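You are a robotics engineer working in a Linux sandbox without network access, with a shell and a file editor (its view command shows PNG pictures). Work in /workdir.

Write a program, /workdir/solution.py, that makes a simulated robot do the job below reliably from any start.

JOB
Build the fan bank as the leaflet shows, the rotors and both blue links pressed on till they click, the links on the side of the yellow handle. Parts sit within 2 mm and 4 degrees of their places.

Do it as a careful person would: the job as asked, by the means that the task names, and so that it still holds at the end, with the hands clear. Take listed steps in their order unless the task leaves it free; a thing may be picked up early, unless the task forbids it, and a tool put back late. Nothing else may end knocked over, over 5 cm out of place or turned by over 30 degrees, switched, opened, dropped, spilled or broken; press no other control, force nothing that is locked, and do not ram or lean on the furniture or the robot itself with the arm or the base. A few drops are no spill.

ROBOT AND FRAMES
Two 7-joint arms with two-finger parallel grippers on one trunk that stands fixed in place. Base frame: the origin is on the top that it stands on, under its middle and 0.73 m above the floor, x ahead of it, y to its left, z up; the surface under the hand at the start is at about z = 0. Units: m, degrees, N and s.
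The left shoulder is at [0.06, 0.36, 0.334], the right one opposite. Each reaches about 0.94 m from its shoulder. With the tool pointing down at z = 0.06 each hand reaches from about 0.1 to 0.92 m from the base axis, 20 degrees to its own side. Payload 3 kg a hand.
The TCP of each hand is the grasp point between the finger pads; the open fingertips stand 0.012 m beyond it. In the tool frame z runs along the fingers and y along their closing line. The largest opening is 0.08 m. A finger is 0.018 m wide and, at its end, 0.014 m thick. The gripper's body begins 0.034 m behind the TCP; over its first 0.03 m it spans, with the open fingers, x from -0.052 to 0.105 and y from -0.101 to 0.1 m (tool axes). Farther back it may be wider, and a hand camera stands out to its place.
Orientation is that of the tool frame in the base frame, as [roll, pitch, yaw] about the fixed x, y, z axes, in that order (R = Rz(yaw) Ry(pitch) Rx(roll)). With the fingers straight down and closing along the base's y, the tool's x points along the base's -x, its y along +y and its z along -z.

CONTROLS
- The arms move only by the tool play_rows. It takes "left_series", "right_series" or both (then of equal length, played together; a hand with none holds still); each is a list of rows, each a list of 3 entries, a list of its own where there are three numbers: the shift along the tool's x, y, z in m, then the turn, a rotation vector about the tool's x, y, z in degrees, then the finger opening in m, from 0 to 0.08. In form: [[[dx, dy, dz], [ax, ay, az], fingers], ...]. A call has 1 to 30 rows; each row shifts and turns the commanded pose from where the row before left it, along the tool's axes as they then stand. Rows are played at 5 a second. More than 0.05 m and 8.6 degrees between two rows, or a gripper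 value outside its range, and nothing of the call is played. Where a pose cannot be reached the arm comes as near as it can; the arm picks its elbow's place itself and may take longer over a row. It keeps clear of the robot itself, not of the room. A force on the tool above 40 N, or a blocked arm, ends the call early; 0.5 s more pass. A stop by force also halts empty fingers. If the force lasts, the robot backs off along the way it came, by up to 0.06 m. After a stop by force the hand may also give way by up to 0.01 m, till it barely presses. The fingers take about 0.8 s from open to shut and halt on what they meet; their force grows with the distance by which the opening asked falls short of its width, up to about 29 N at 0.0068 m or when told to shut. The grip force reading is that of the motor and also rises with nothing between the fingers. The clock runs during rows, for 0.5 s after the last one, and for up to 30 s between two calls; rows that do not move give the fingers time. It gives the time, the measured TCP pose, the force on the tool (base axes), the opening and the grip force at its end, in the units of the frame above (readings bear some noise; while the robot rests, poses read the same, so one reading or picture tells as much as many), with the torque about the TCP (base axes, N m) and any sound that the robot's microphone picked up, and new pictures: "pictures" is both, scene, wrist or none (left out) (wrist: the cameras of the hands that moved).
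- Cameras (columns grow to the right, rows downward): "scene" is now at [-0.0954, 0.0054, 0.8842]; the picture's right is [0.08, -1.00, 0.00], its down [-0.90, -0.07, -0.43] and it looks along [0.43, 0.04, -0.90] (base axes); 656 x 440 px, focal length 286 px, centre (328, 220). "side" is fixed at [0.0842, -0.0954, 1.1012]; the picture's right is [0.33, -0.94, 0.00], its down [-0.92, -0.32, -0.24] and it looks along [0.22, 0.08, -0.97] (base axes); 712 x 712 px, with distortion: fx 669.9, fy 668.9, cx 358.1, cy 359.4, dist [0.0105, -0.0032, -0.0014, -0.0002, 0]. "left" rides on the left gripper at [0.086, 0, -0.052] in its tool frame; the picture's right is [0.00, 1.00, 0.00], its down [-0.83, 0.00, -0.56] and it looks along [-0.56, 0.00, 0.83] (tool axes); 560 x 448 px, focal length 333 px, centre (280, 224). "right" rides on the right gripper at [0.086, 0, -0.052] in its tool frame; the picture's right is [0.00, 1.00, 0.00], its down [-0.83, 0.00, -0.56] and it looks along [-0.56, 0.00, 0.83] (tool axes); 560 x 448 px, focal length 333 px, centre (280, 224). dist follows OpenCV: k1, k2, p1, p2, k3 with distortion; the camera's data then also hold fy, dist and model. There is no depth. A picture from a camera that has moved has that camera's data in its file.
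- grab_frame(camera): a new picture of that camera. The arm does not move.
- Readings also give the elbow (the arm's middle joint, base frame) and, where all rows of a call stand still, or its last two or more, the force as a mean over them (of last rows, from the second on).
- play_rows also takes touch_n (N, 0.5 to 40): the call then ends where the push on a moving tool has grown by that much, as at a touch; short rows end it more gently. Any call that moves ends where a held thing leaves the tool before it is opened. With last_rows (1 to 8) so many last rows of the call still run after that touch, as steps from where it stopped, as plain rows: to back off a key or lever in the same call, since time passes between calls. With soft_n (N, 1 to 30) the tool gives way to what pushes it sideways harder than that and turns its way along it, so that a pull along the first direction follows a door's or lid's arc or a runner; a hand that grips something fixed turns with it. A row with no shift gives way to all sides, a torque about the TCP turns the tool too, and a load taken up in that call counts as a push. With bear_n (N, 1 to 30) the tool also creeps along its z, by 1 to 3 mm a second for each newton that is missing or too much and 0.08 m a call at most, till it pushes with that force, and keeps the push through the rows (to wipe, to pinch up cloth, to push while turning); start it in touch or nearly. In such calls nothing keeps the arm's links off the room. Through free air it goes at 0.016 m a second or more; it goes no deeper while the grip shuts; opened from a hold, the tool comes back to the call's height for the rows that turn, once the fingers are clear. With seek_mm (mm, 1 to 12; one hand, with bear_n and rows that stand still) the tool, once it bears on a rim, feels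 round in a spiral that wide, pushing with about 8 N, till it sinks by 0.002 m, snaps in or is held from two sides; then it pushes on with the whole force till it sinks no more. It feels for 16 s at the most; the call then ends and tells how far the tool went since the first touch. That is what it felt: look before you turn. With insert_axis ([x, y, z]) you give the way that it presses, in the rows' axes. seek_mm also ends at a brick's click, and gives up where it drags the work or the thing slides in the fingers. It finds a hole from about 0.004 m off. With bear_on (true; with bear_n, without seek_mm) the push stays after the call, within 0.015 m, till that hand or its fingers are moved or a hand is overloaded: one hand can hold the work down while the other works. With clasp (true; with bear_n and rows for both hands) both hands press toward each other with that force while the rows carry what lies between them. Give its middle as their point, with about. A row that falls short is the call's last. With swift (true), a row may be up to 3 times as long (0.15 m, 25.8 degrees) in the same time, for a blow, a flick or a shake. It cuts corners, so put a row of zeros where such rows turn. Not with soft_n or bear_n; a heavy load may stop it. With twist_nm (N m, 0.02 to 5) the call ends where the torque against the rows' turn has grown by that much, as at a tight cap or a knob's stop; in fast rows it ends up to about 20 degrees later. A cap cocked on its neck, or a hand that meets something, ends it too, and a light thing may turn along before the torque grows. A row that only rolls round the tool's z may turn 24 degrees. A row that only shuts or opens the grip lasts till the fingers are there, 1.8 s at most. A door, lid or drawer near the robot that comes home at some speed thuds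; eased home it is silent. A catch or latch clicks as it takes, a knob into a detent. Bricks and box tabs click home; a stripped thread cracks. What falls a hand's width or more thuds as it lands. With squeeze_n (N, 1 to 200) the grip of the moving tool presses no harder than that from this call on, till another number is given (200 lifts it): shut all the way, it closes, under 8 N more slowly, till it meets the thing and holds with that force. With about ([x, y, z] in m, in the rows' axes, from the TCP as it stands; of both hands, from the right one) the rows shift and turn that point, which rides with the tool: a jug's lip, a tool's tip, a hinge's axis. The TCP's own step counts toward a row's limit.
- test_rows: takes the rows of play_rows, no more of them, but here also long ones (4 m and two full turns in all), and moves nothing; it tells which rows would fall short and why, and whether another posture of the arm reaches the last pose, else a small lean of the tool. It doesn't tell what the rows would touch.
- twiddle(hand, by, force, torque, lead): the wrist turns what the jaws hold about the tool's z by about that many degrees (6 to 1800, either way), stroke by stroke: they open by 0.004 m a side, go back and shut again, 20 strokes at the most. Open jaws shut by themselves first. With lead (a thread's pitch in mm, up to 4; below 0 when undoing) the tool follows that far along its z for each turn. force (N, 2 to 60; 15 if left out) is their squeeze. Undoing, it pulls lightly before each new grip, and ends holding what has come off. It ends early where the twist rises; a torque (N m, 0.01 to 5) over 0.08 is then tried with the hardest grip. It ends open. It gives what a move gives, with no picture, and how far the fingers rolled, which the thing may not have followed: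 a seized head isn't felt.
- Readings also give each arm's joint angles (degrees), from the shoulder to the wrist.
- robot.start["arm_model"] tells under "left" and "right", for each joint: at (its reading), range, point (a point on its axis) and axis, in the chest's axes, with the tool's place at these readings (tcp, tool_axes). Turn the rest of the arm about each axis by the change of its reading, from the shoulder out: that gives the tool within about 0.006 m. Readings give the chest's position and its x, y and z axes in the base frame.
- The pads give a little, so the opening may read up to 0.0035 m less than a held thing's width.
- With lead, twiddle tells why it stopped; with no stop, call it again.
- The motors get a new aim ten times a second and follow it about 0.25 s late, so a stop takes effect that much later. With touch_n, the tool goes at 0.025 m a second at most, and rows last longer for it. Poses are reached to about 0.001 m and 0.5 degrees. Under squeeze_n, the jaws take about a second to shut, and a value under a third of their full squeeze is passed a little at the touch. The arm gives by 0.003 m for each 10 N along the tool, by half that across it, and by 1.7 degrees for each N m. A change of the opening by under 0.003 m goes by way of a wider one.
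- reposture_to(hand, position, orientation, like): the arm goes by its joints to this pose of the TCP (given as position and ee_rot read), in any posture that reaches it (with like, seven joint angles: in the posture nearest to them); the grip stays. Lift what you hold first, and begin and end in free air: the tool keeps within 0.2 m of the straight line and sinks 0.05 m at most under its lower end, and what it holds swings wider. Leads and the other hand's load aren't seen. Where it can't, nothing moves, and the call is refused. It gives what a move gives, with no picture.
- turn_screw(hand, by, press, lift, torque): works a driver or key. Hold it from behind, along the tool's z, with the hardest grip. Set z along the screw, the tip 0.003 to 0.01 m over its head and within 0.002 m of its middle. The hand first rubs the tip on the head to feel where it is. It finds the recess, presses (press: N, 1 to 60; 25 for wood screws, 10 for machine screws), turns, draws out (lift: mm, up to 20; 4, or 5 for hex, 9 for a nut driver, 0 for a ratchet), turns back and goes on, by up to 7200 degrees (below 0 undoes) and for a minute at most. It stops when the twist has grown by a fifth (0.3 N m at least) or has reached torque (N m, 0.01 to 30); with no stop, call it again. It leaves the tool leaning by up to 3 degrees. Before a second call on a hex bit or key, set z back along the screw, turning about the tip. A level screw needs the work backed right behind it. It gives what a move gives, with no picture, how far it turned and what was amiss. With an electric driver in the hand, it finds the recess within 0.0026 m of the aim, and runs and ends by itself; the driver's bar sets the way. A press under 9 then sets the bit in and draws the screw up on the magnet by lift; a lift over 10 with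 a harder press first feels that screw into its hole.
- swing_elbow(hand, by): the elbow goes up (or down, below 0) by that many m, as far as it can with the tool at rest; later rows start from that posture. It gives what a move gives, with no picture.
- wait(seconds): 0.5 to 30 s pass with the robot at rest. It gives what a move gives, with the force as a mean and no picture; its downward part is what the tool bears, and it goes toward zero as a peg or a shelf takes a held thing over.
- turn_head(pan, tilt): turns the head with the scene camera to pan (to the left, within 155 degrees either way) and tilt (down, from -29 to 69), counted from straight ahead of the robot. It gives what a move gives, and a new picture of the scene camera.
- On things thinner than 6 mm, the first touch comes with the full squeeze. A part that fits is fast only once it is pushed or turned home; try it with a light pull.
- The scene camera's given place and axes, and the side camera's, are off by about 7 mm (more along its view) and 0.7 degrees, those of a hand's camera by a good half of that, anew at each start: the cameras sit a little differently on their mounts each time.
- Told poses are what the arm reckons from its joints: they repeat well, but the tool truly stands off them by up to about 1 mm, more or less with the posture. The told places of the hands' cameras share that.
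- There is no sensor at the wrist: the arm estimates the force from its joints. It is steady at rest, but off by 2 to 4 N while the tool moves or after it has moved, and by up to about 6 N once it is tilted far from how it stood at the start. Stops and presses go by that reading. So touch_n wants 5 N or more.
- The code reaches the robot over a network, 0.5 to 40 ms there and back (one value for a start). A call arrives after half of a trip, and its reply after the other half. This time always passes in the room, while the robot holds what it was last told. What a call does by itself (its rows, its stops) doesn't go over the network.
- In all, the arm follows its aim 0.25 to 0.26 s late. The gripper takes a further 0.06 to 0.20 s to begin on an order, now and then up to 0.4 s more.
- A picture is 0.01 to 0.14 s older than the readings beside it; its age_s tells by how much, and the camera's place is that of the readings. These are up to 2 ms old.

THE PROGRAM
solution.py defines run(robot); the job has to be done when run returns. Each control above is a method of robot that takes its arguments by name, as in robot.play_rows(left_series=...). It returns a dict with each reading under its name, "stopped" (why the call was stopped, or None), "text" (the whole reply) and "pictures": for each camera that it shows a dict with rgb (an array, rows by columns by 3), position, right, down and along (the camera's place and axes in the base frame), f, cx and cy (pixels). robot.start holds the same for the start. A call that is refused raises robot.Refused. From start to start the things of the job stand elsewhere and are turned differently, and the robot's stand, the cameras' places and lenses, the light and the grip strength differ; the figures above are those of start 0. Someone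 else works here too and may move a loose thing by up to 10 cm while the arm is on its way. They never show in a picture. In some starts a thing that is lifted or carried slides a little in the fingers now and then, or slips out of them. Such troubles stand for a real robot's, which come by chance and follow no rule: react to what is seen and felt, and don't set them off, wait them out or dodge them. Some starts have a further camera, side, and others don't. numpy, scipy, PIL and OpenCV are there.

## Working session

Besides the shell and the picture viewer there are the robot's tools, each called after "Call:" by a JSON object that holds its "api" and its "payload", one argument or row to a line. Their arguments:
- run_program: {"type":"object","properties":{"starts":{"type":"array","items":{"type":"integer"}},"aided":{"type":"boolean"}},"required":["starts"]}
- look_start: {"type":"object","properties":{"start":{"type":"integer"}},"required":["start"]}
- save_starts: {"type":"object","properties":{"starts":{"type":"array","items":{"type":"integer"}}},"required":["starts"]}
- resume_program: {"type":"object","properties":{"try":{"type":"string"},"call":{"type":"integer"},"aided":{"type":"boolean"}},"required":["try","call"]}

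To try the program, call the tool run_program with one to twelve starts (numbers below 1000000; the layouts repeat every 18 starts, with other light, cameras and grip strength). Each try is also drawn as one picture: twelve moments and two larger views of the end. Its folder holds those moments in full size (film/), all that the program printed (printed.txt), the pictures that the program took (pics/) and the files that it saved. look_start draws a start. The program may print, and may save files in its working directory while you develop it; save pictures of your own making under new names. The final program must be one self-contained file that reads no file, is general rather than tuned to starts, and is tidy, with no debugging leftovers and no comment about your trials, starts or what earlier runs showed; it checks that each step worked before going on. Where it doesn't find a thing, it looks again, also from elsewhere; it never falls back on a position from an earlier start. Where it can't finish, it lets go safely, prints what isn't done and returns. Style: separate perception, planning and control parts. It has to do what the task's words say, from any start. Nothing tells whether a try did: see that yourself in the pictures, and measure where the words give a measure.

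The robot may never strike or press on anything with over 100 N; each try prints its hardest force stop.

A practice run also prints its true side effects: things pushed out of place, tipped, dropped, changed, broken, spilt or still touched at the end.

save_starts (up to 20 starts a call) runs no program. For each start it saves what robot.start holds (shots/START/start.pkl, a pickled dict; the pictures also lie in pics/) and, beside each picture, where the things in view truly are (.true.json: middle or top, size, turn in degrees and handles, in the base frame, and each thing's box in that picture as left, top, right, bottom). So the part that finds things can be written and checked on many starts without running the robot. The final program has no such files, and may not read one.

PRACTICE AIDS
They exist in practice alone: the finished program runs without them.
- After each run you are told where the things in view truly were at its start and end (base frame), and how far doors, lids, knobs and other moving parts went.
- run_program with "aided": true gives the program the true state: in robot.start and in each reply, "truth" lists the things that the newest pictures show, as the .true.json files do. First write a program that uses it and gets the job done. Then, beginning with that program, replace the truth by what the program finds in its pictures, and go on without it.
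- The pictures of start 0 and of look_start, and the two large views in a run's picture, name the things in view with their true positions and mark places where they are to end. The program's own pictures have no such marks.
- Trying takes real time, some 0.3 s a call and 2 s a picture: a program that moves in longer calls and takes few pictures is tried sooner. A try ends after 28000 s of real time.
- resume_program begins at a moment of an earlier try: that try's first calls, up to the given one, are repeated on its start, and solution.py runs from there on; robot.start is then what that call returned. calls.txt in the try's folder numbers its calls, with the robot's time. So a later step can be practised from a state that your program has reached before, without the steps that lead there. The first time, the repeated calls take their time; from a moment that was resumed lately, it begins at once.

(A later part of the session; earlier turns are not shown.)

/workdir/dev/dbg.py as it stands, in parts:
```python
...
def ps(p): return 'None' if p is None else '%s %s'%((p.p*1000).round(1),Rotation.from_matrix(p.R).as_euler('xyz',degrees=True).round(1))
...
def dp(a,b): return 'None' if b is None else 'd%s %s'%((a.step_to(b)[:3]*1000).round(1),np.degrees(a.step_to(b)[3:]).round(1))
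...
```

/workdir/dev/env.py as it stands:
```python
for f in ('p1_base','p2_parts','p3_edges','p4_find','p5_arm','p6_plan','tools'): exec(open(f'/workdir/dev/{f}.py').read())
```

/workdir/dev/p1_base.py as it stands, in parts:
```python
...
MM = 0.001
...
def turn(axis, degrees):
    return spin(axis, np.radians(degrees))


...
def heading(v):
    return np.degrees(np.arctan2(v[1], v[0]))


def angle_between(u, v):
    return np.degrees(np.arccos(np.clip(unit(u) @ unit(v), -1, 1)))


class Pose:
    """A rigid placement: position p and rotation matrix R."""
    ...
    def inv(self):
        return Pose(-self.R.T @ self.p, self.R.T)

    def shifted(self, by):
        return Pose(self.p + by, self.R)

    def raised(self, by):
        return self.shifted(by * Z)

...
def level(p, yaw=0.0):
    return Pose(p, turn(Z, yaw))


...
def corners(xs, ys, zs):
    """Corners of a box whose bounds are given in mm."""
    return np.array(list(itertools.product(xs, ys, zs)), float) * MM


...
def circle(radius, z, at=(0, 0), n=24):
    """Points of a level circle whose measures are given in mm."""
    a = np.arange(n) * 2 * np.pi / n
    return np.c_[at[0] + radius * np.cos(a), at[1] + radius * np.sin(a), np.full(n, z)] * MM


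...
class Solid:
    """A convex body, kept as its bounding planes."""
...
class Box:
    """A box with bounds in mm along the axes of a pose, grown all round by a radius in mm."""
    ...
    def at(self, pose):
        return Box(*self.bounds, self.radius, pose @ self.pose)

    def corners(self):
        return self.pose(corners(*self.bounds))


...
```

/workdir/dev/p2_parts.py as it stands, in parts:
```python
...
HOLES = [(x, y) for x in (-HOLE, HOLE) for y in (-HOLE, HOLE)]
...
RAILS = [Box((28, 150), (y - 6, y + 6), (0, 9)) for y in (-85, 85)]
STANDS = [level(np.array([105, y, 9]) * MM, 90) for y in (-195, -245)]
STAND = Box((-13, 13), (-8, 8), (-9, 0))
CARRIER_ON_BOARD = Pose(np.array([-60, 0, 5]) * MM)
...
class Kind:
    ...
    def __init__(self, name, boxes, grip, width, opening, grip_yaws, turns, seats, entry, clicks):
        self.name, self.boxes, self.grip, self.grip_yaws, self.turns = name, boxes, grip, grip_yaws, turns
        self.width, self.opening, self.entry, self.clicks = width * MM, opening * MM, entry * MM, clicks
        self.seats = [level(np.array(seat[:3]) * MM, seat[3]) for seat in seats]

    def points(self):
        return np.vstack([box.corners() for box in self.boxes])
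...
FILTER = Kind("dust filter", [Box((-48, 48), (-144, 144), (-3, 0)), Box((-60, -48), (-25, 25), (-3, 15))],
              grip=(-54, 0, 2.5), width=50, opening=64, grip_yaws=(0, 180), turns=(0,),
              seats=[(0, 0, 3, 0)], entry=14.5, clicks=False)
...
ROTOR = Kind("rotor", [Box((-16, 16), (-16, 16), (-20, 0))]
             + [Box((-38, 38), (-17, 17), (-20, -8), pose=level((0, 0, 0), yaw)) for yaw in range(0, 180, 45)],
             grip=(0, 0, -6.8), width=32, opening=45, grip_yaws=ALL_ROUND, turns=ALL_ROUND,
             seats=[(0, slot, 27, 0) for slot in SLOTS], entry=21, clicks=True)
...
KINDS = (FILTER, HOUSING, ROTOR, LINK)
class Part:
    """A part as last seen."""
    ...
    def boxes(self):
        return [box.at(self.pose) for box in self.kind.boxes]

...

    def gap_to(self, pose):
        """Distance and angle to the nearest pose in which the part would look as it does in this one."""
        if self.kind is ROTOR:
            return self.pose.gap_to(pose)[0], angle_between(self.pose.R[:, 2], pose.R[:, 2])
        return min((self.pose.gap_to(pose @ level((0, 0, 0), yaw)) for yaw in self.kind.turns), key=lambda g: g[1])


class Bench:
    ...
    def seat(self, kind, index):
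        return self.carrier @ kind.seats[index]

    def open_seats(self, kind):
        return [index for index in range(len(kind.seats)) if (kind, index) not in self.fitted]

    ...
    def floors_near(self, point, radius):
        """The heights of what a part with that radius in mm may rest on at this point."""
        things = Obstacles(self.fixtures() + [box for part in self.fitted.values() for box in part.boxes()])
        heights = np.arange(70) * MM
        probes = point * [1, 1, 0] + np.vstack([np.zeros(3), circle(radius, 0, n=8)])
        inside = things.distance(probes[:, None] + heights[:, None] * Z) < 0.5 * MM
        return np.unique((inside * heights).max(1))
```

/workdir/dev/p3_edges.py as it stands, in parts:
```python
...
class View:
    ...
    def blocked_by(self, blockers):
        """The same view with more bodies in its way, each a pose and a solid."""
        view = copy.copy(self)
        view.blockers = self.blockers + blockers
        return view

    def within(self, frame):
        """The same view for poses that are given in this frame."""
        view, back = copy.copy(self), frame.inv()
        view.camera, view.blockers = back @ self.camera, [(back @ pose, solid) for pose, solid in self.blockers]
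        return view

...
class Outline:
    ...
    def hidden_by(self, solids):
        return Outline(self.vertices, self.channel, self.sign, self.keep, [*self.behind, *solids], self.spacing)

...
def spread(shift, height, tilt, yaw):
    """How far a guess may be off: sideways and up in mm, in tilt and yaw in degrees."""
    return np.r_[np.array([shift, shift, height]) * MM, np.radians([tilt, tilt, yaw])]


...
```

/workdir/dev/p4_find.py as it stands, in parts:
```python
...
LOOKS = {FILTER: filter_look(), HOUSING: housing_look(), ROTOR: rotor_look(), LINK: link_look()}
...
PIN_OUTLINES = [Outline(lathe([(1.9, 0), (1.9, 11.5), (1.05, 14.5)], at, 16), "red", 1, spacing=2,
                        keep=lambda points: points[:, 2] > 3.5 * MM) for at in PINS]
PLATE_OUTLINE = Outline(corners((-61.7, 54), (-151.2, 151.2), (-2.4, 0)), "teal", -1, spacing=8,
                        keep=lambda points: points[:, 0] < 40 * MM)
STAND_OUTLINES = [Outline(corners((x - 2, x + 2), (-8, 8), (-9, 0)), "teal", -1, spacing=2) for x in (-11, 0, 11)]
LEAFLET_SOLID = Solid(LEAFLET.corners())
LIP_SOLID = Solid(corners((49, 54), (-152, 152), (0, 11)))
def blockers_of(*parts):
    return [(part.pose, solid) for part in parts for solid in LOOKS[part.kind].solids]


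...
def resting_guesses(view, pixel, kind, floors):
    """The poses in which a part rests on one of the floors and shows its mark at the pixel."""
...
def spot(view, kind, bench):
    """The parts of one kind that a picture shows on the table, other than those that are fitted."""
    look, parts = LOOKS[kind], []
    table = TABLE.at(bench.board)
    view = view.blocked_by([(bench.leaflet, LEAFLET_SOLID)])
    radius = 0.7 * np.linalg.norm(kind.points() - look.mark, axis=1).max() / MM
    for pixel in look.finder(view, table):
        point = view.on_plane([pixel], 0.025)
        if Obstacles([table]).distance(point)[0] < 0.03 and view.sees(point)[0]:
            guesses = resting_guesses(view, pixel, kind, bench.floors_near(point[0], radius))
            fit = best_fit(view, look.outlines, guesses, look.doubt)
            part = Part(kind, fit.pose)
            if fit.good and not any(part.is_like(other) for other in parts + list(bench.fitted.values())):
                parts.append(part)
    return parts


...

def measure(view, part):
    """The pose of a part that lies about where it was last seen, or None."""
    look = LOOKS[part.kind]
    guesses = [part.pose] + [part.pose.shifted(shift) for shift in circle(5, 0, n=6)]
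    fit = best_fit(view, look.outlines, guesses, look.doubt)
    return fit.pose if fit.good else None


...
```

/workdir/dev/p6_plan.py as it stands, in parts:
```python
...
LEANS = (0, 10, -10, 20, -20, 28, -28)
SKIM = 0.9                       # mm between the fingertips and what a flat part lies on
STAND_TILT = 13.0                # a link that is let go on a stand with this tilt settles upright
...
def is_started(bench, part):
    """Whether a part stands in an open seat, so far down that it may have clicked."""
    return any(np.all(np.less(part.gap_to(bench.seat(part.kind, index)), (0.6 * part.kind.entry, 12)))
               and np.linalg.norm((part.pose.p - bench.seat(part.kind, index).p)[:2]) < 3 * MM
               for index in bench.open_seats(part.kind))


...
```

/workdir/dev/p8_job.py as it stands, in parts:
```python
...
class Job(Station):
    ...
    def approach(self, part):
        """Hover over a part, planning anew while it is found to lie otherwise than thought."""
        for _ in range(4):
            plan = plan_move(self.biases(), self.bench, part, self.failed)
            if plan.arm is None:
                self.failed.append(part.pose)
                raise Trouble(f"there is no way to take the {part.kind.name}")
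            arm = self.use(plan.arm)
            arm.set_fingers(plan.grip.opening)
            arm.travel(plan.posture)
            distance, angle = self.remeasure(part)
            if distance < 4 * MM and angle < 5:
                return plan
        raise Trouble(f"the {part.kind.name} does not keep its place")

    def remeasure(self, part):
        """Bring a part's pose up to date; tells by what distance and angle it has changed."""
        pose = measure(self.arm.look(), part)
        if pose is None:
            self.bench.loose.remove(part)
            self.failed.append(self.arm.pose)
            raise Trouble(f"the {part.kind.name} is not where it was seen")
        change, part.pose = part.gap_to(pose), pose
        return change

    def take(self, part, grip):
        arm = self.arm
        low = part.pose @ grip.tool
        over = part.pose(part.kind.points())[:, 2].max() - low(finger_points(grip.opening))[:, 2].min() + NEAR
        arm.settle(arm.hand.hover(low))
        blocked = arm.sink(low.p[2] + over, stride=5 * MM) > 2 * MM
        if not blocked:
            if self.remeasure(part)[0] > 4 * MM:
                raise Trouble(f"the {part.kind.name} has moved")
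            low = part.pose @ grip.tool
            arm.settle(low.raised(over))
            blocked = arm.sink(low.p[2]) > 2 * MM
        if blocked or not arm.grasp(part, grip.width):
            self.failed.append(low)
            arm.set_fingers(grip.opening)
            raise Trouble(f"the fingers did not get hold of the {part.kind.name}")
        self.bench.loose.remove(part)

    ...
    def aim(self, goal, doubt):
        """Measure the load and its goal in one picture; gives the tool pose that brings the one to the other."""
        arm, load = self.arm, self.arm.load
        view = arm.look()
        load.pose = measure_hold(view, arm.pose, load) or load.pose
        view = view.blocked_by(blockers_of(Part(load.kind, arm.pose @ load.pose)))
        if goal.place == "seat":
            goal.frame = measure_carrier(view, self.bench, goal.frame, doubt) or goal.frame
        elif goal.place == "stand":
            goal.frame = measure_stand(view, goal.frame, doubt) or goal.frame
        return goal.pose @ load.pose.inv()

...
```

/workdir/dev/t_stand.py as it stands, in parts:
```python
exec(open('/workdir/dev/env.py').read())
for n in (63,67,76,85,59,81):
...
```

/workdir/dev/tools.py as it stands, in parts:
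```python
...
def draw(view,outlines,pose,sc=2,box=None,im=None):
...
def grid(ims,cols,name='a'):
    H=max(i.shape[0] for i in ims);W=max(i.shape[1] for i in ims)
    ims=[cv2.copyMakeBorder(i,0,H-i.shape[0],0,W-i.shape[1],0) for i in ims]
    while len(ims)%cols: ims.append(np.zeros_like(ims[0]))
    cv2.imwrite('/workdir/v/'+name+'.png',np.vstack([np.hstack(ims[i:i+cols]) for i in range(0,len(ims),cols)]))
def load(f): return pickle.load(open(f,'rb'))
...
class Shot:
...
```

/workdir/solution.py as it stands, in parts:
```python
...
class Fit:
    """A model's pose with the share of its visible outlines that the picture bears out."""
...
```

View /workdir/v/a.png

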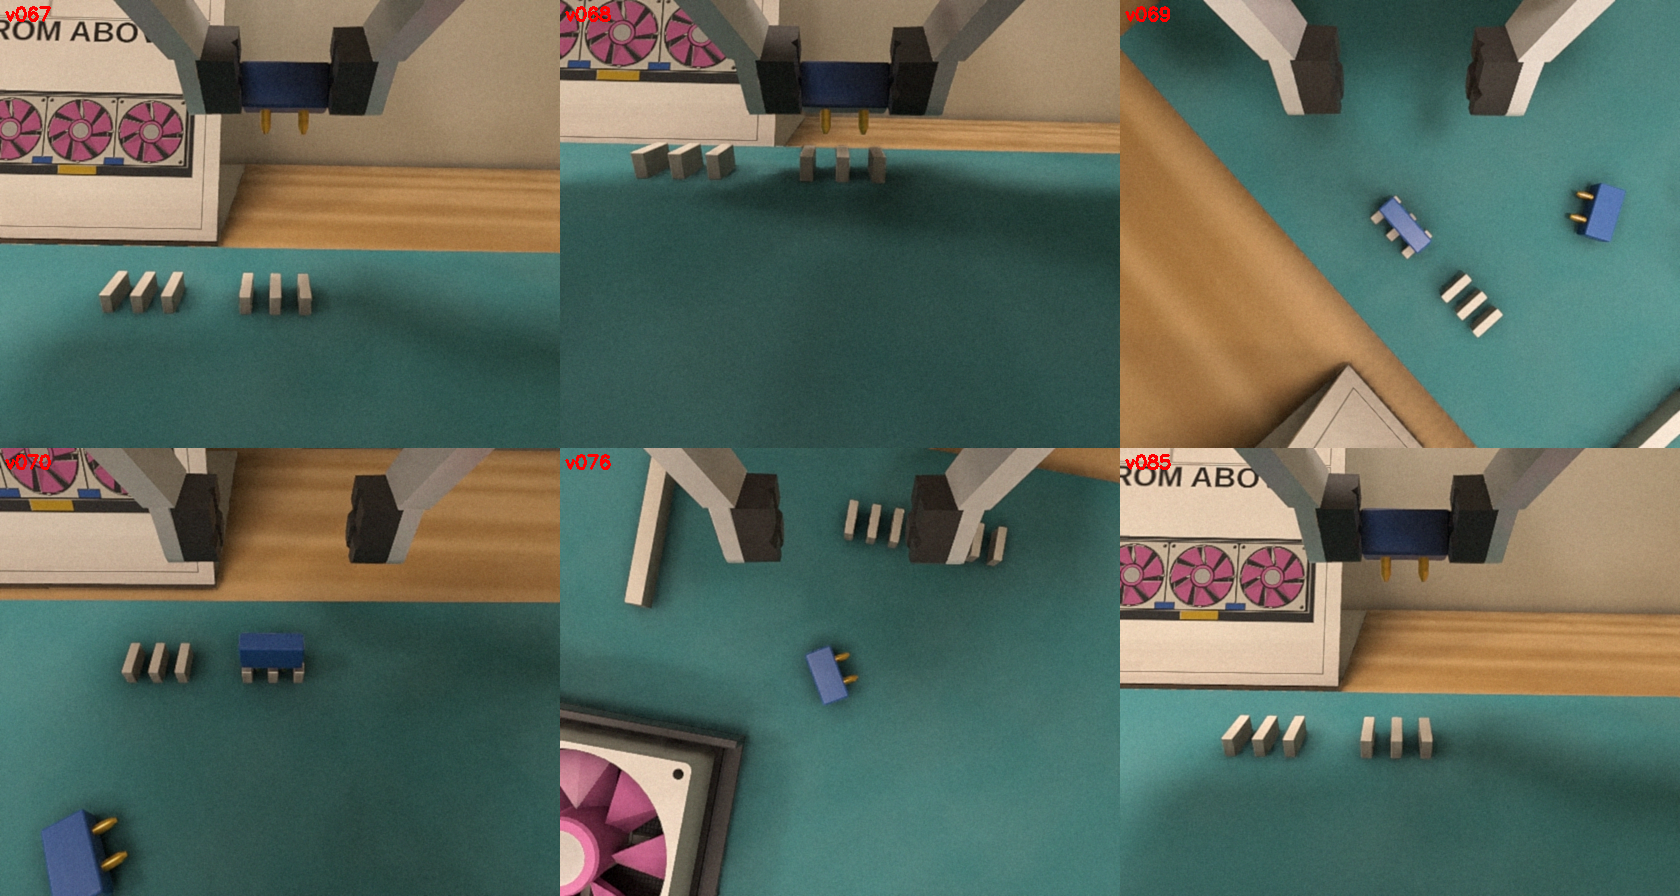

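```bash
cd /workdir && python - <<'E'
p='dev/p4_find.py'; s=open(p).read()
s=s.replace("corners((x - 2, x + 2), (-8, 8), (-9, 0))","corners((x - 2, x + 2), (-8, 8), (-8, 0))")
i=s.index('def measure(view, part):')
s=s[:i]+'''def at_rest(pose, kind, bench):
    """The nearest pose in which a part lies level, and on its floor if it is about there."""
    up = pose.R[2]
    axis = np.abs(up).argmax()
    R = Rotation.align_vectors([Z], [np.sign(up[axis]) * pose.R[:, axis]])[0].as_matrix() @ pose.R
    heights = bench.floors_near(pose.p, kind.radius) - (kind.points() @ R[2]).min()
    height = heights[np.abs(heights - pose.p[2]).argmin()]
    return Pose((*pose.p[:2], height if abs(height - pose.p[2]) < 2.5 * MM else pose.p[2]), R)


def refine(view, kind, bench, guesses):
    """The best fit of a part from these guesses; one that has it lie at rest is preferred."""
    look = LOOKS[kind]
    free = best_fit(view, look.outlines, guesses, look.doubt)
    if free.share > 0.4:
        doubt = np.minimum(look.doubt, spread(5, 0.15, 0.15, 15))
        resting = fit_model(view, look.outlines, at_rest(free.pose, kind, bench), doubt, (5, 3, 2, 2))
        if resting.share > free.share - 0.06:
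            return resting
    return free


def measure(view, part, bench):
    """The pose of a part that lies about where it was last seen, or None."""
    fit = refine(view, part.kind, bench, [part.pose] + [part.pose.shifted(shift) for shift in circle(4, 0, n=6)])
    return fit.pose if fit.good else None


def measure_hold(view, tool, load):
    """The pose of a held part in the tool's frame, or None. It may have slid along the pads or turned on them."""
    view, outlines = view.within(tool), LOOKS[load.kind].held
    doubt = np.r_[np.array([0.5, 1.5, 0.5]) * MM, np.radians([0.6, 1.2, 0.6])]
    fit = best_fit(view, outlines, [load.pose.shifted(y * MM * Y) for y in (0, -1.5, 1.5)], doubt)
    if fit.share < 0.8:
        pivot = Pose(6 * MM * Z)
        slides = [pivot @ Pose((x * MM, 0, z * MM), turn(Y, angle)) @ pivot.inv()
                  for x in (-4, 0, 4) for z in (-2, 1.5, 5) for angle in (-16, -8, 0, 8, 16)]
        slid = best_fit(view, outlines, [slide @ load.pose for slide in slides], doubt * [4, 1, 4, 1, 3, 1])
        if slid.share > fit.share + 0.08:
            fit = slid
    return fit.pose if fit.good else None


def measure_carrier(view, fitted, guess, doubt):
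    """The carrier's pose by its free pins, its plate and the fitted housings, or None where too little shows."""
    bodies = {key: [Solid(key[0].seats[key[1]](solid.vertices)) for solid in LOOKS[key[0]].solids] for key in fitted}

    def others(*but):
        return [LIP_SOLID] + [solid for key, solids in bodies.items() if key not in but for solid in solids]

    outlines = [PLATE_OUTLINE.hidden_by(others()[1:])]
    outlines += [pin.hidden_by(others((FILTER, 0))) for k, pin in enumerate(PIN_OUTLINES)
                 if (HOUSING, k // len(HOLES)) not in fitted]
    outlines += [outline.at(HOUSING.seats[index]).hidden_by(others((HOUSING, index), (FILTER, 0)))
                 for kind, index in fitted if kind is HOUSING for outline in LOOKS[HOUSING].outlines]
    fit = fit_model(view, outlines, guess, doubt, (6, 4, 3, 2, 2))
    return fit.pose if fit.good else None


def measure_stand(view, guess, doubt):
    fit = fit_model(view, STAND_OUTLINES, guess, doubt, (6, 4, 3, 2, 2))
    return fit.pose if fit.good else None


def is_seated(view, bench, kind, index, carrier):
    """Whether a picture shows a part of that kind in its seat on the carrier, which is about where it is said."""
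    carrier = measure_carrier(view, {*bench.fitted, (kind, index)}, carrier, spread(1, 0.7, 0.2, 0.4)) or carrier
    others = [Part(key[0], carrier @ key[0].seats[key[1]]) for key in bench.fitted
              if key != (kind, index) and KINDS.index(key[0]) >= KINDS.index(kind)]
    seated = Part(kind, carrier @ kind.seats[index])
    pose = measure(view.blocked_by(blockers_of(*others)), seated, bench)
    return pose is not None and seated.shift_to(pose) < 2.2 * MM
'''
s=s.replace('''    radius = 0.7 * np.linalg.norm(kind.points() - look.mark, axis=1).max() / MM
''','')
s=s.replace('''            guesses = resting_guesses(view, pixel, kind, bench.floors_near(point[0], radius))
            fit = best_fit(view, look.outlines, guesses, look.doubt)
''','''            floors = bench.floors_near(point[0], kind.radius)
            fit = refine(view, kind, bench, resting_guesses(view, pixel, kind, floors))
''')
open(p,'w').write(s)

p='dev/p2_parts.py'; s=open(p).read()
s=s.replace("level(np.array([105, y, 9]) * MM, 90)","level(np.array([105, y, 8]) * MM, 90)").replace("STAND = Box((-13, 13), (-8, 8), (-9, 0))","STAND = Box((-13, 13), (-8, 8), (-8, 0))")
s=s.replace('''        self.seats = [level(np.array(seat[:3]) * MM, seat[3]) for seat in seats]
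''','''        self.seats = [level(np.array(seat[:3]) * MM, seat[3]) for seat in seats]
        self.radius = 0.7 * np.linalg.norm(self.points()[:, :2], axis=1).max() / MM
''')
s=s.replace('''    def gap_to(self, pose):
        """Distance and angle to the nearest pose in which the part would look as it does in this one."""
        if self.kind is ROTOR:
            return self.pose.gap_to(pose)[0], angle_between(self.pose.R[:, 2], pose.R[:, 2])
        return min((self.pose.gap_to(pose @ level((0, 0, 0), yaw)) for yaw in self.kind.turns), key=lambda g: g[1])
''','''    def shift_to(self, pose):
        """How far the part's body moves at most on going to a pose in which it would look as in this one."""
        points = self.kind.boxes[0].corners()
        turns = [heading(pose.R.T @ self.pose.R[:, 0])] if self.kind is ROTOR else self.kind.turns
        return min(np.linalg.norm(pose(level((0, 0, 0), yaw)(points)) - self.pose(points), axis=1).max()
                   for yaw in turns)
''')
open(p,'w').write(s)
p='dev/p6_plan.py'; s=open(p).read()
s=s.replace("SKIM = 0.9 ","SKIM = 1.2 ")
s=s.replace('''    return any(np.all(np.less(part.gap_to(bench.seat(part.kind, index)), (0.6 * part.kind.entry, 12)))
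               and np.linalg.norm((part.pose.p - bench.seat(part.kind, index).p)[:2]) < 3 * MM
               for index in bench.open_seats(part.kind))''','''    seats = [bench.seat(part.kind, index) for index in bench.open_seats(part.kind)]
    return any(part.shift_to(seat.raised(lift)) < 3 * MM for seat in seats
               for lift in np.linspace(0, 0.4 * part.kind.entry, 4))''')
open(p,'w').write(s)
p='dev/p8_job.py'; s=open(p).read()
s=s.replace('''            distance, angle = self.remeasure(part)
            if distance < 4 * MM and angle < 5:
''','''            if self.remeasure(part) < 5 * MM:
''').replace('''tells by what distance and angle it has changed."""
        pose = measure(self.arm.look(), part)''','''tells by how much it has changed."""
        pose = measure(self.arm.look(), part, self.bench)''').replace("change, part.pose = part.gap_to(pose), pose","change, part.pose = part.shift_to(pose), pose").replace("self.remeasure(part)[0] > 4 * MM","self.remeasure(part) > 5 * MM")
s=s.replace("measure_carrier(view, self.bench, goal.frame, doubt)","measure_carrier(view, self.bench.fitted, goal.frame, doubt)")
open(p,'w').write(s)
E
cat > dev/t_m.py <<'E'
exec(open('/workdir/dev/env.py').read())
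R=sys.argv[1]; ims=[]
_b,_f=best_fit,fit_model
class D: pass
def best_fit(*a,**k): D.s=r=_b(*a,**k); return r
def fit_model(*a,**k): D.s=r=_f(*a,**k); D.a=a; return r
for n in map(int,sys.argv[2:]):
    s=Shot(R,n); v=s.view; b=s.bench; line='%d'%n; t0=time.time(); im=None
    if s.load:
        h=measure_hold(v,s.tool,s.load); sh=Fit(v,LOOKS[s.load.kind].held,s.tool@(h or s.load.pose)).share
        line+=' %s hold %s %s %.2f'%(s.load.kind.name,dp(s.load.pose,h),(h.p*1000).round(1) if h else '',sh)
        im=draw(v,LOOKS[s.load.kind].held,s.tool@(h or s.load.pose),1)
        v=v.blocked_by(blockers_of(Part(s.load.kind,s.tool@(h or s.load.pose))))
    if np.linalg.norm(s.tool.p[:2]-b.carrier.p[:2])<0.12:
        c=measure_carrier(v,b.fitted,b.carrier,spread(3,1,.3,.7)); line+=' carrier %s %.2f'%(dp(b.carrier,c),D.s.share); im=draw(v,D.a[1],c or b.carrier,1,im=im)
    elif not s.load:
        p=min(b.loose,key=lambda p:np.linalg.norm((p.pose.p-s.tool.p)[:2])); r=measure(v,p,b); line+=' %s %s %.2f'%(p.kind.name,ps(r),Fit(v,LOOKS[p.kind].outlines,r or p.pose).share); im=draw(v,LOOKS[p.kind].outlines,r or p.pose,1)
    print(line,'%.1fs'%(time.time()-t0)); cv2.putText(im,str(n),(5,20),0,0.6,(0,0,255),2); ims.append(im)
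grid(ims[:12],4)
E
python dev/t_m.py 010_start0 20 21 26 27 31 37 39 45 72 74 92 23 14 15 17 18 24 29 41 48 60 61 64 65 70 71 77 78 82 83 88 89 66 67 68 73 79 84 85 86 90 91
```

```text
20 dust filter hold d[ 0.3 -0.5  0. ] [0.  0.1 0.2] [-55.5  -1.1   4.8] 0.87 carrier d[ 0.2 -0.2  0.1] [ 0. -0.  0.] 0.92 0.2s
21 dust filter hold d[0.6 0.4 0.2] [0.1 0.  0.3] [-54.8  -0.6   5. ] 0.78 carrier d[ 0.5 -0.   0. ] [ 0.   0.  -0.1] 0.78 1.0s
26 housing hold d[0.2 0.6 0.1] [-0.1  0.   0.1] [ 1.8  0.3 -5. ] 0.87 carrier d[ 0.1 -0.1 -0. ] [ 0. -0.  0.] 0.76 0.2s
27 housing hold d[ 0.  -0.4  0.3] [-0.   0.1  0. ] [ 1.8 -0.1 -4.7] 0.89 carrier d[ 0.5 -0.1 -0. ] [-0.1  0.   0. ] 0.94 0.2s
31 housing hold d[-0.1 -0.1  0.3] [-0.1  0.3  0. ] [ 0.1 -0.1 -8. ] 0.76 1.1s
37 housing hold d[-0.4  0.1  0.1] [ 0.1  0.2 -0. ] [-0.8  0.1 -6.9] 0.64 1.1s
39 housing hold d[-0.2 -0.1 -0.2] [-0.  0. -0.] [-0.9 -0.1 -7.2] 0.72 carrier d[0.4 0.5 0.2] [ 0.1 -0.2 -0.2] 0.85 1.2s
45 rotor hold d[-0.1  0.1  0.1] [-0.2  0.   0. ] [-0.6 -0.9  5.4] 0.81 carrier d[ 0.1 -0.4  0.3] [ 0.2  0.3 -0.2] 0.81 0.2s
72 link hold d[-0.4 -0.9  0.3] [ 0.2 -0.6  0. ] [-0.4 -1.2 14.7] 0.95 0.1s
74 link hold d[0.4 0.1 0. ] [ 0.   0.4 -0. ] [-0.3 -0.9 14.6] 0.92 carrier d[-0.4  0.1 -0.3] [-0.   0.3 -0.1] 0.76 0.3s
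92 link hold d[-1.2  0.1  0.7] [ 0.  -1.2 -0. ] [-4.3  1.1 14.9] 0.87 carrier d[-0.7  0.3 -0.2] [-0.1 -0.6 -0.4] 0.75 0.3s
23 housing [189.6 233.8  35.5] [-4.3 -9.8 23.3] 0.86 0.2s
14 carrier d[0.1 0.2 0. ] [-0.   0.   0.1] 0.97 0.0s
15 carrier d[0.2 0.  0. ] [-0.  0.  0.] 0.97 0.0s
17 carrier d[-0.1  0.1  0.2] [-0. -0.  0.] 0.97 0.0s
18 carrier d[0.1 0.2 0.3] [-0.   0.1  0. ] 0.98 0.0s
24 housing [189.6 233.7  35.4] [-4.3 -9.8 23.3] 0.86 0.3s
29 housing [382.9 247.7  38.8] [ -0.3   0.  -20.6] 0.88 0.3s
41 rotor [ 279.8 -240.9   34. ] [ 0. -0.  0.] 0.89 0.1s
48 rotor [ 279.8 -361.    34. ] [-0.  0. -0.] 0.82 0.1s
60 link [ 391.6 -206.7   18.4] [  90.    -0.  -149.5] 0.93 0.1s
61 link [ 391.8 -207.1   18. ] [  92.8    0.1 -149.6] 0.95 0.1s
64 link [ 440.5 -423.9   18.5] [ 90.   -0.  161.4] 0.82 0.1s
65 link [ 440.6 -423.8   18.5] [ 90.   -0.  161.6] 0.72 0.1s
70 link [ 463.8 -260.2   21.1] [ -0.   -0.  -91.2] 0.85 0.1s
71 link [ 463.4 -260.1   21.7] [ -2.7   0.6 -89.6] 0.89 0.1s
77 link [ 392.  -206.9   18.5] [  90.    -0.  -149.5] 0.93 0.1s
78 link [ 392.  -207.3   18.5] [  90.1    0.  -149.6] 0.88 0.1s
82 link [ 378.6 -306.6   18.5] [ 90.   -0.  134.7] 0.84 0.1s
83 link [ 378.6 -306.8   18.5] [ 90.    0.  135.4] 0.70 0.1s
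88 link [ 464.3 -260.2   21. ] [ 0.  -0.  89.6] 0.95 0.1s
89 link [ 463.8 -259.9   20.4] [ 3.  -0.2 89.7] 0.86 0.1s
66 link hold d[ 0.6 -0.1 -0. ] [-0.2  0.1  0.2] [ 1.3  0.1 15.8] 0.79 0.7s
67 link hold d[-0.7 -1.  -0.6] [ 0.3 -0.3 -0.2] [ 0.9 -0.9 15.1] 0.96 0.1s
68 link hold d[-0.1 -0.3 -0. ] [ 0.2 -0.1 -0.1] [ 0.7 -1.2 15. ] 0.94 0.1s
73 link hold d[-0.4 -2.9  0.1] [ 0.1 -0.8 -0. ] [-0.2 -1.  14.4] 0.86 carrier d[-0.3  0.1  0. ] [ 0.1  0.3 -0.1] 0.78 0.3s
79 link hold d[ 0.2 -0.3  0.2] [ 0.1 -0.4 -0.1] [-8.2 -1.   8.5] 0.94 0.1s
84 link hold d[0.2 0.  0. ] [-0.2 -0.2  0.2] [ 0.2 -0.2 15.9] 0.75 0.7s
85 link hold d[-0.5 -0.9 -0.2] [ 0.4 -1.1 -0.1] [ 0.2 -1.  15.3] 0.96 0.1s
86 link hold d[-0.1 -0.1  0.1] [ 0.5 -0.  -0.2] [ 0.2 -1.2 15.2] 0.91 0.1s
90 link hold d[-0.5 -1.1 -1.3] [-0.1 -0.2  0.1] [-3.8 -1.1 14. ] 0.94 0.1s
91 link hold d[-1.   0.4  1. ] [ 0.2 -3.  -0. ] [-3.9  0.5 14.5] 0.88 carrier d[-0.7  0.5 -0.1] [-0.1 -0.1 -0.4] 0.75 0.3s
```

View /workdir/v/a.png

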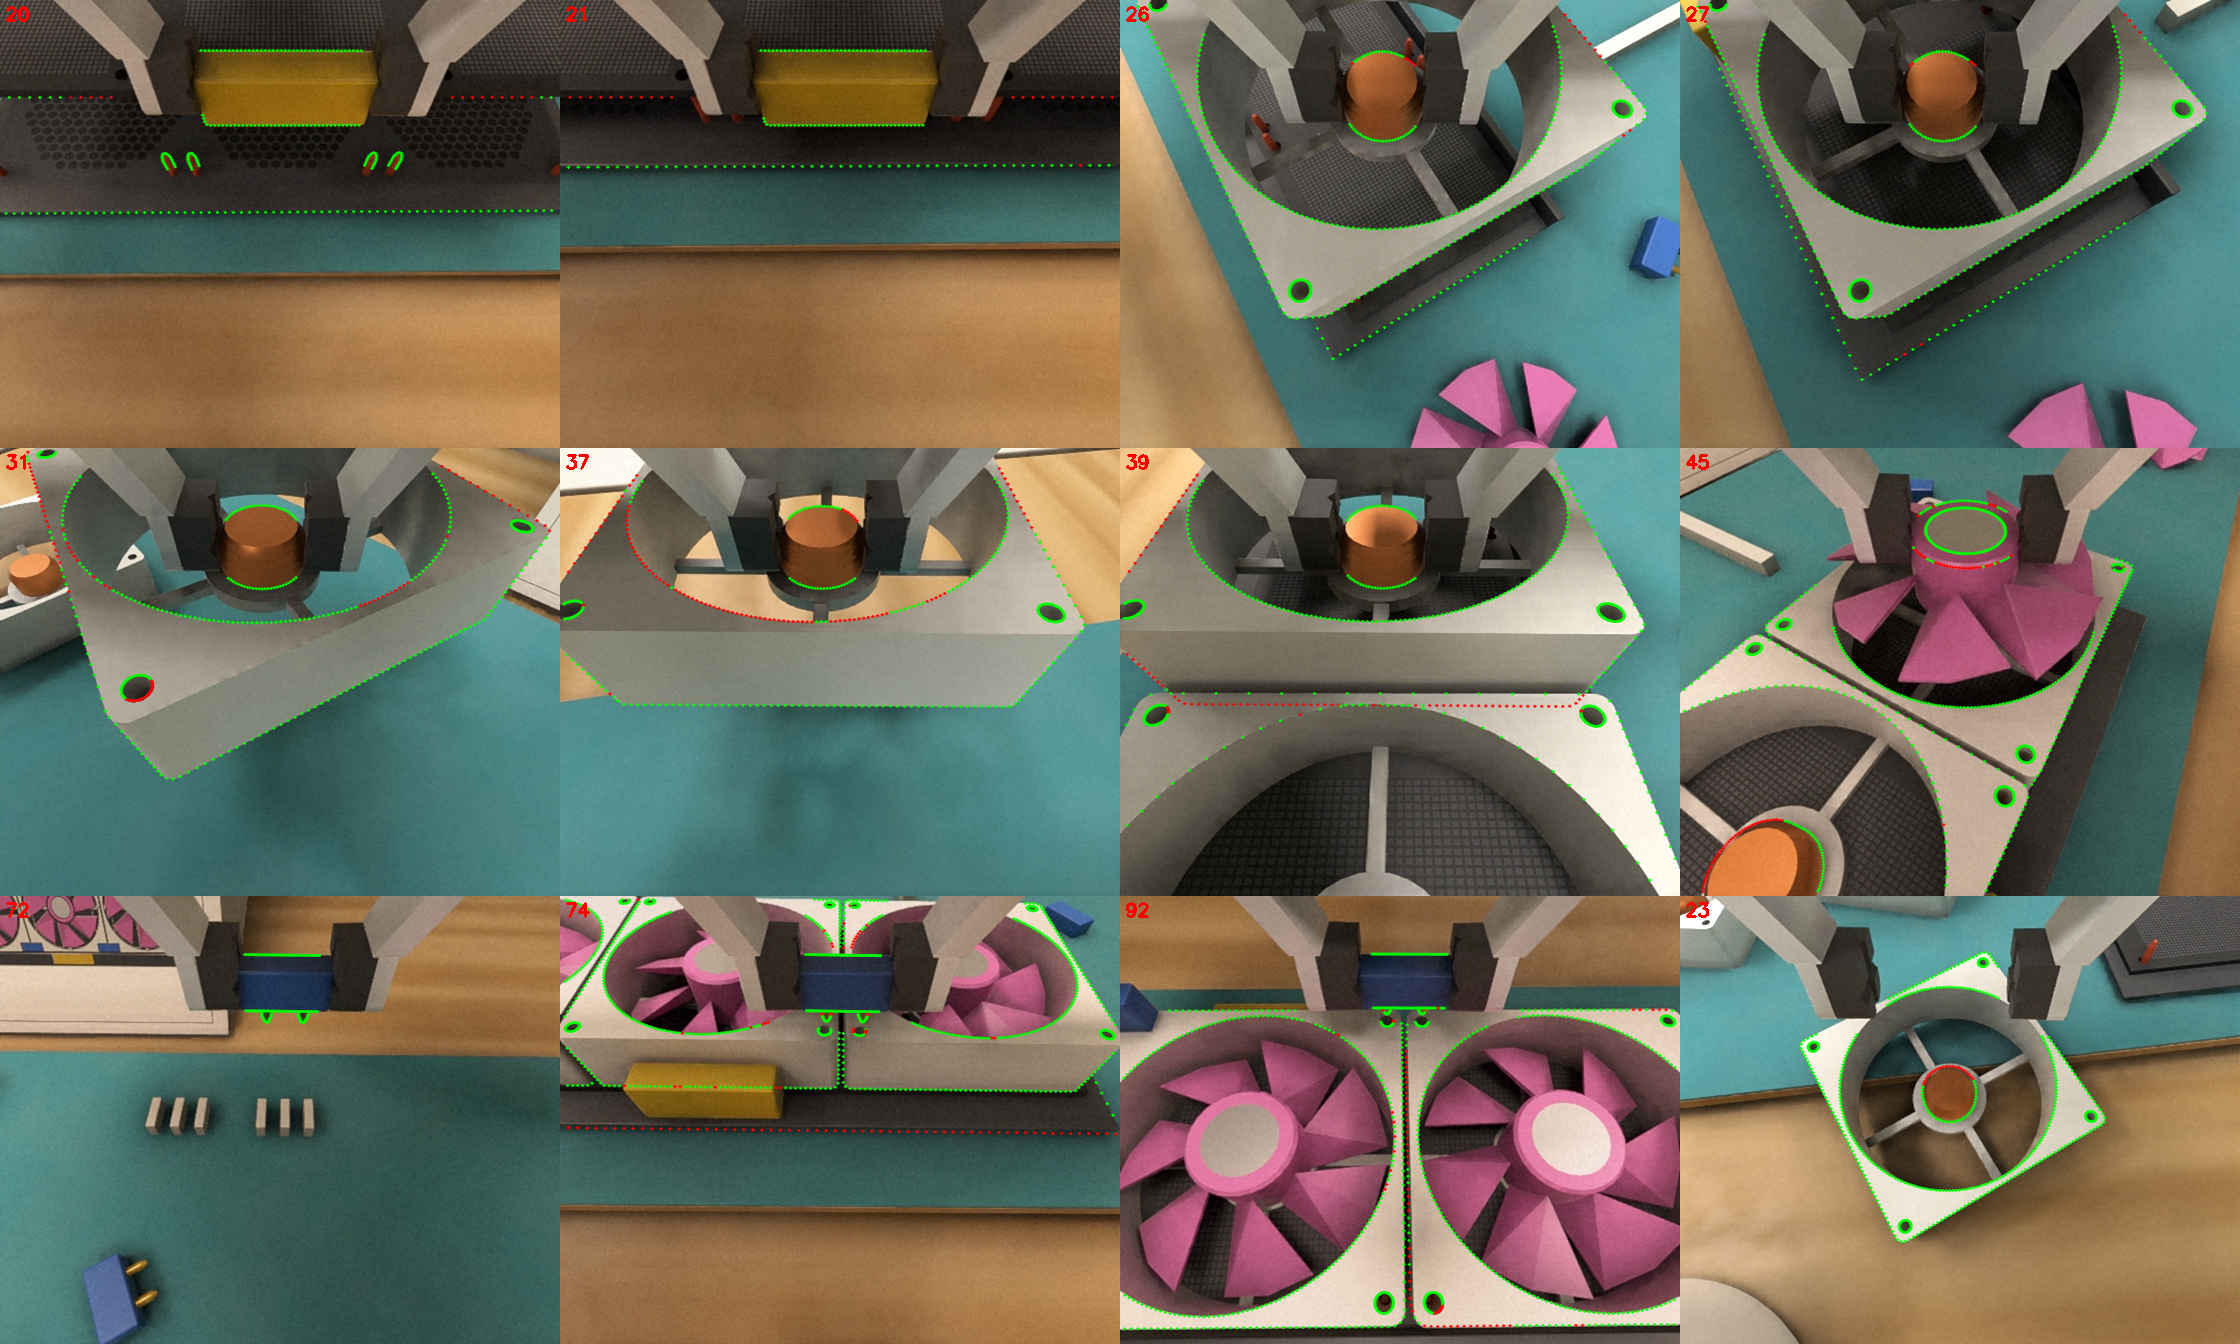

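```bash
cd /workdir && cat > /tmp/z.py <<'E'
exec(open('/workdir/dev/env.py').read())
for n in (14,15,19,20,21,43,44,45,66,67,68,72,73,74,90,91,92,23,24,25,26,27,31,32):
    s=Shot('010_start0',n); print(n,s.d['side'],ps(s.tool.inv()@s.view.told),'tool',ps(s.tool))
E
python /tmp/z.py
```

```text
14 left [ 86.7  -0.9 -51.6] [-34.2  -0.1  90.1] tool [397.5 -15.4  89.7] [179.7 -10.  179.8]
15 left [ 86.6  -1.  -51.6] [-34.2  -0.   90.1] tool [398.  -15.8  58.5] [179.8 -10.5 179.8]
19 left [ 86.5  -1.  -51.5] [-34.2  -0.   90.1] tool [392.6 -16.3  97.2] [ 179.9  -11.5 -179.7]
20 left [ 86.4  -1.1 -51.3] [-34.3  -0.   90.1] tool [245.8 -14.5  94.6] [-179.8  -11.5  179.2]
21 left [ 87.   -0.5 -51.2] [-34.2  -0.   90.1] tool [247.  -13.6  54.9] [-179.9  -11.3  179.2]
43 left [ 85.6  -0.4 -51.6] [-34.3   0.   90.1] tool [ 279.7 -239.8  100.9] [-179.7    0.1   90.3]
44 left [ 85.9  -1.  -51.8] [-34.2   0.   90.1] tool [ 299.5 -109.5  101.4] [-179.5   -0.1  120.2]
45 left [ 85.6  -0.9 -51.6] [-34.2   0.   90.1] tool [ 300.1 -109.    76.5] [-179.5   -0.1  120.2]
66 left [ 87.    0.1 -51. ] [-34.2  -0.   90.1] tool [ 444.7 -412.7   90.9] [ 179.6  -41.6 -107.8]
67 left [ 87.1  -0.9 -52. ] [-34.2  -0.1  90. ] tool [ 457.7 -261.5   97.9] [-179.1   31.4 -179.8]
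68 left [ 86.9  -1.2 -52. ] [-34.2  -0.   90. ] tool [ 457.6 -260.2   47.6] [-179.    30.9 -179.8]
72 left [ 86.7  -0.9 -51.5] [-34.2  -0.1  90.1] tool [ 463.9 -258.7   97.6] [ 179.6   -2.4 -179.3]
73 left [ 86.6  -0.9 -51.6] [-34.2  -0.   90.1] tool [258.6 -64.7  96.9] [-179.7   -0.2 -180. ]
74 left [ 86.8  -0.6 -51.5] [-34.3  -0.   90.2] tool [258.8 -62.3  72.2] [-179.5   -2.7 -180. ]
90 left [ 86.6  -1.  -51.8] [-34.2   0.   90.1] tool [ 464.1 -259.7   98.3] [-179.9  -13.1  179.6]
91 left [ 86.    0.9 -52. ] [-34.2   0.1  90.1] tool [259.   30.7  96.3] [-179.2   -9.5   -0.1]
92 left [ 85.8   1.1 -51.7] [-34.2   0.1  90.1] tool [258.  33.  71.] [179.9 -11.1  -1. ]
23 right [ 86.2  -0.3 -51.6] [-34.2  -0.   90.1] tool [189.6 232.9  90.1] [178.3  -9.  173.2]
24 right [ 86.2  -0.2 -51.6] [-34.2  -0.   90.1] tool [189.9 233.9  64.7] [178.9  -9.4 173.6]
25 right [ 86.4  -0.5 -51.7] [-34.2  -0.1  90.1] tool [189.8 233.1 106.2] [178.4  -9.5 173.1]
26 right [ 86.7   0.1 -51.6] [-34.2  -0.   90.1] tool [ 299.1 -110.    95.5] [ 179.7  -19.9 -120.6]
27 right [ 86.7  -0.3 -51.3] [-34.2   0.   90.1] tool [ 300.2 -109.3   56.7] [ 179.8  -19.5 -119.8]
31 right [ 86.3  -0.3 -51.6] [-34.1   0.   90.1] tool [382.7 248.3  93. ] [-179.6   -0.2 -140.3]
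32 right [ 86.7  -0.1 -51.5] [-34.2   0.   90.2] tool [299.6 -15.7  92.4] [-179.8    0.2 -120. ]
```

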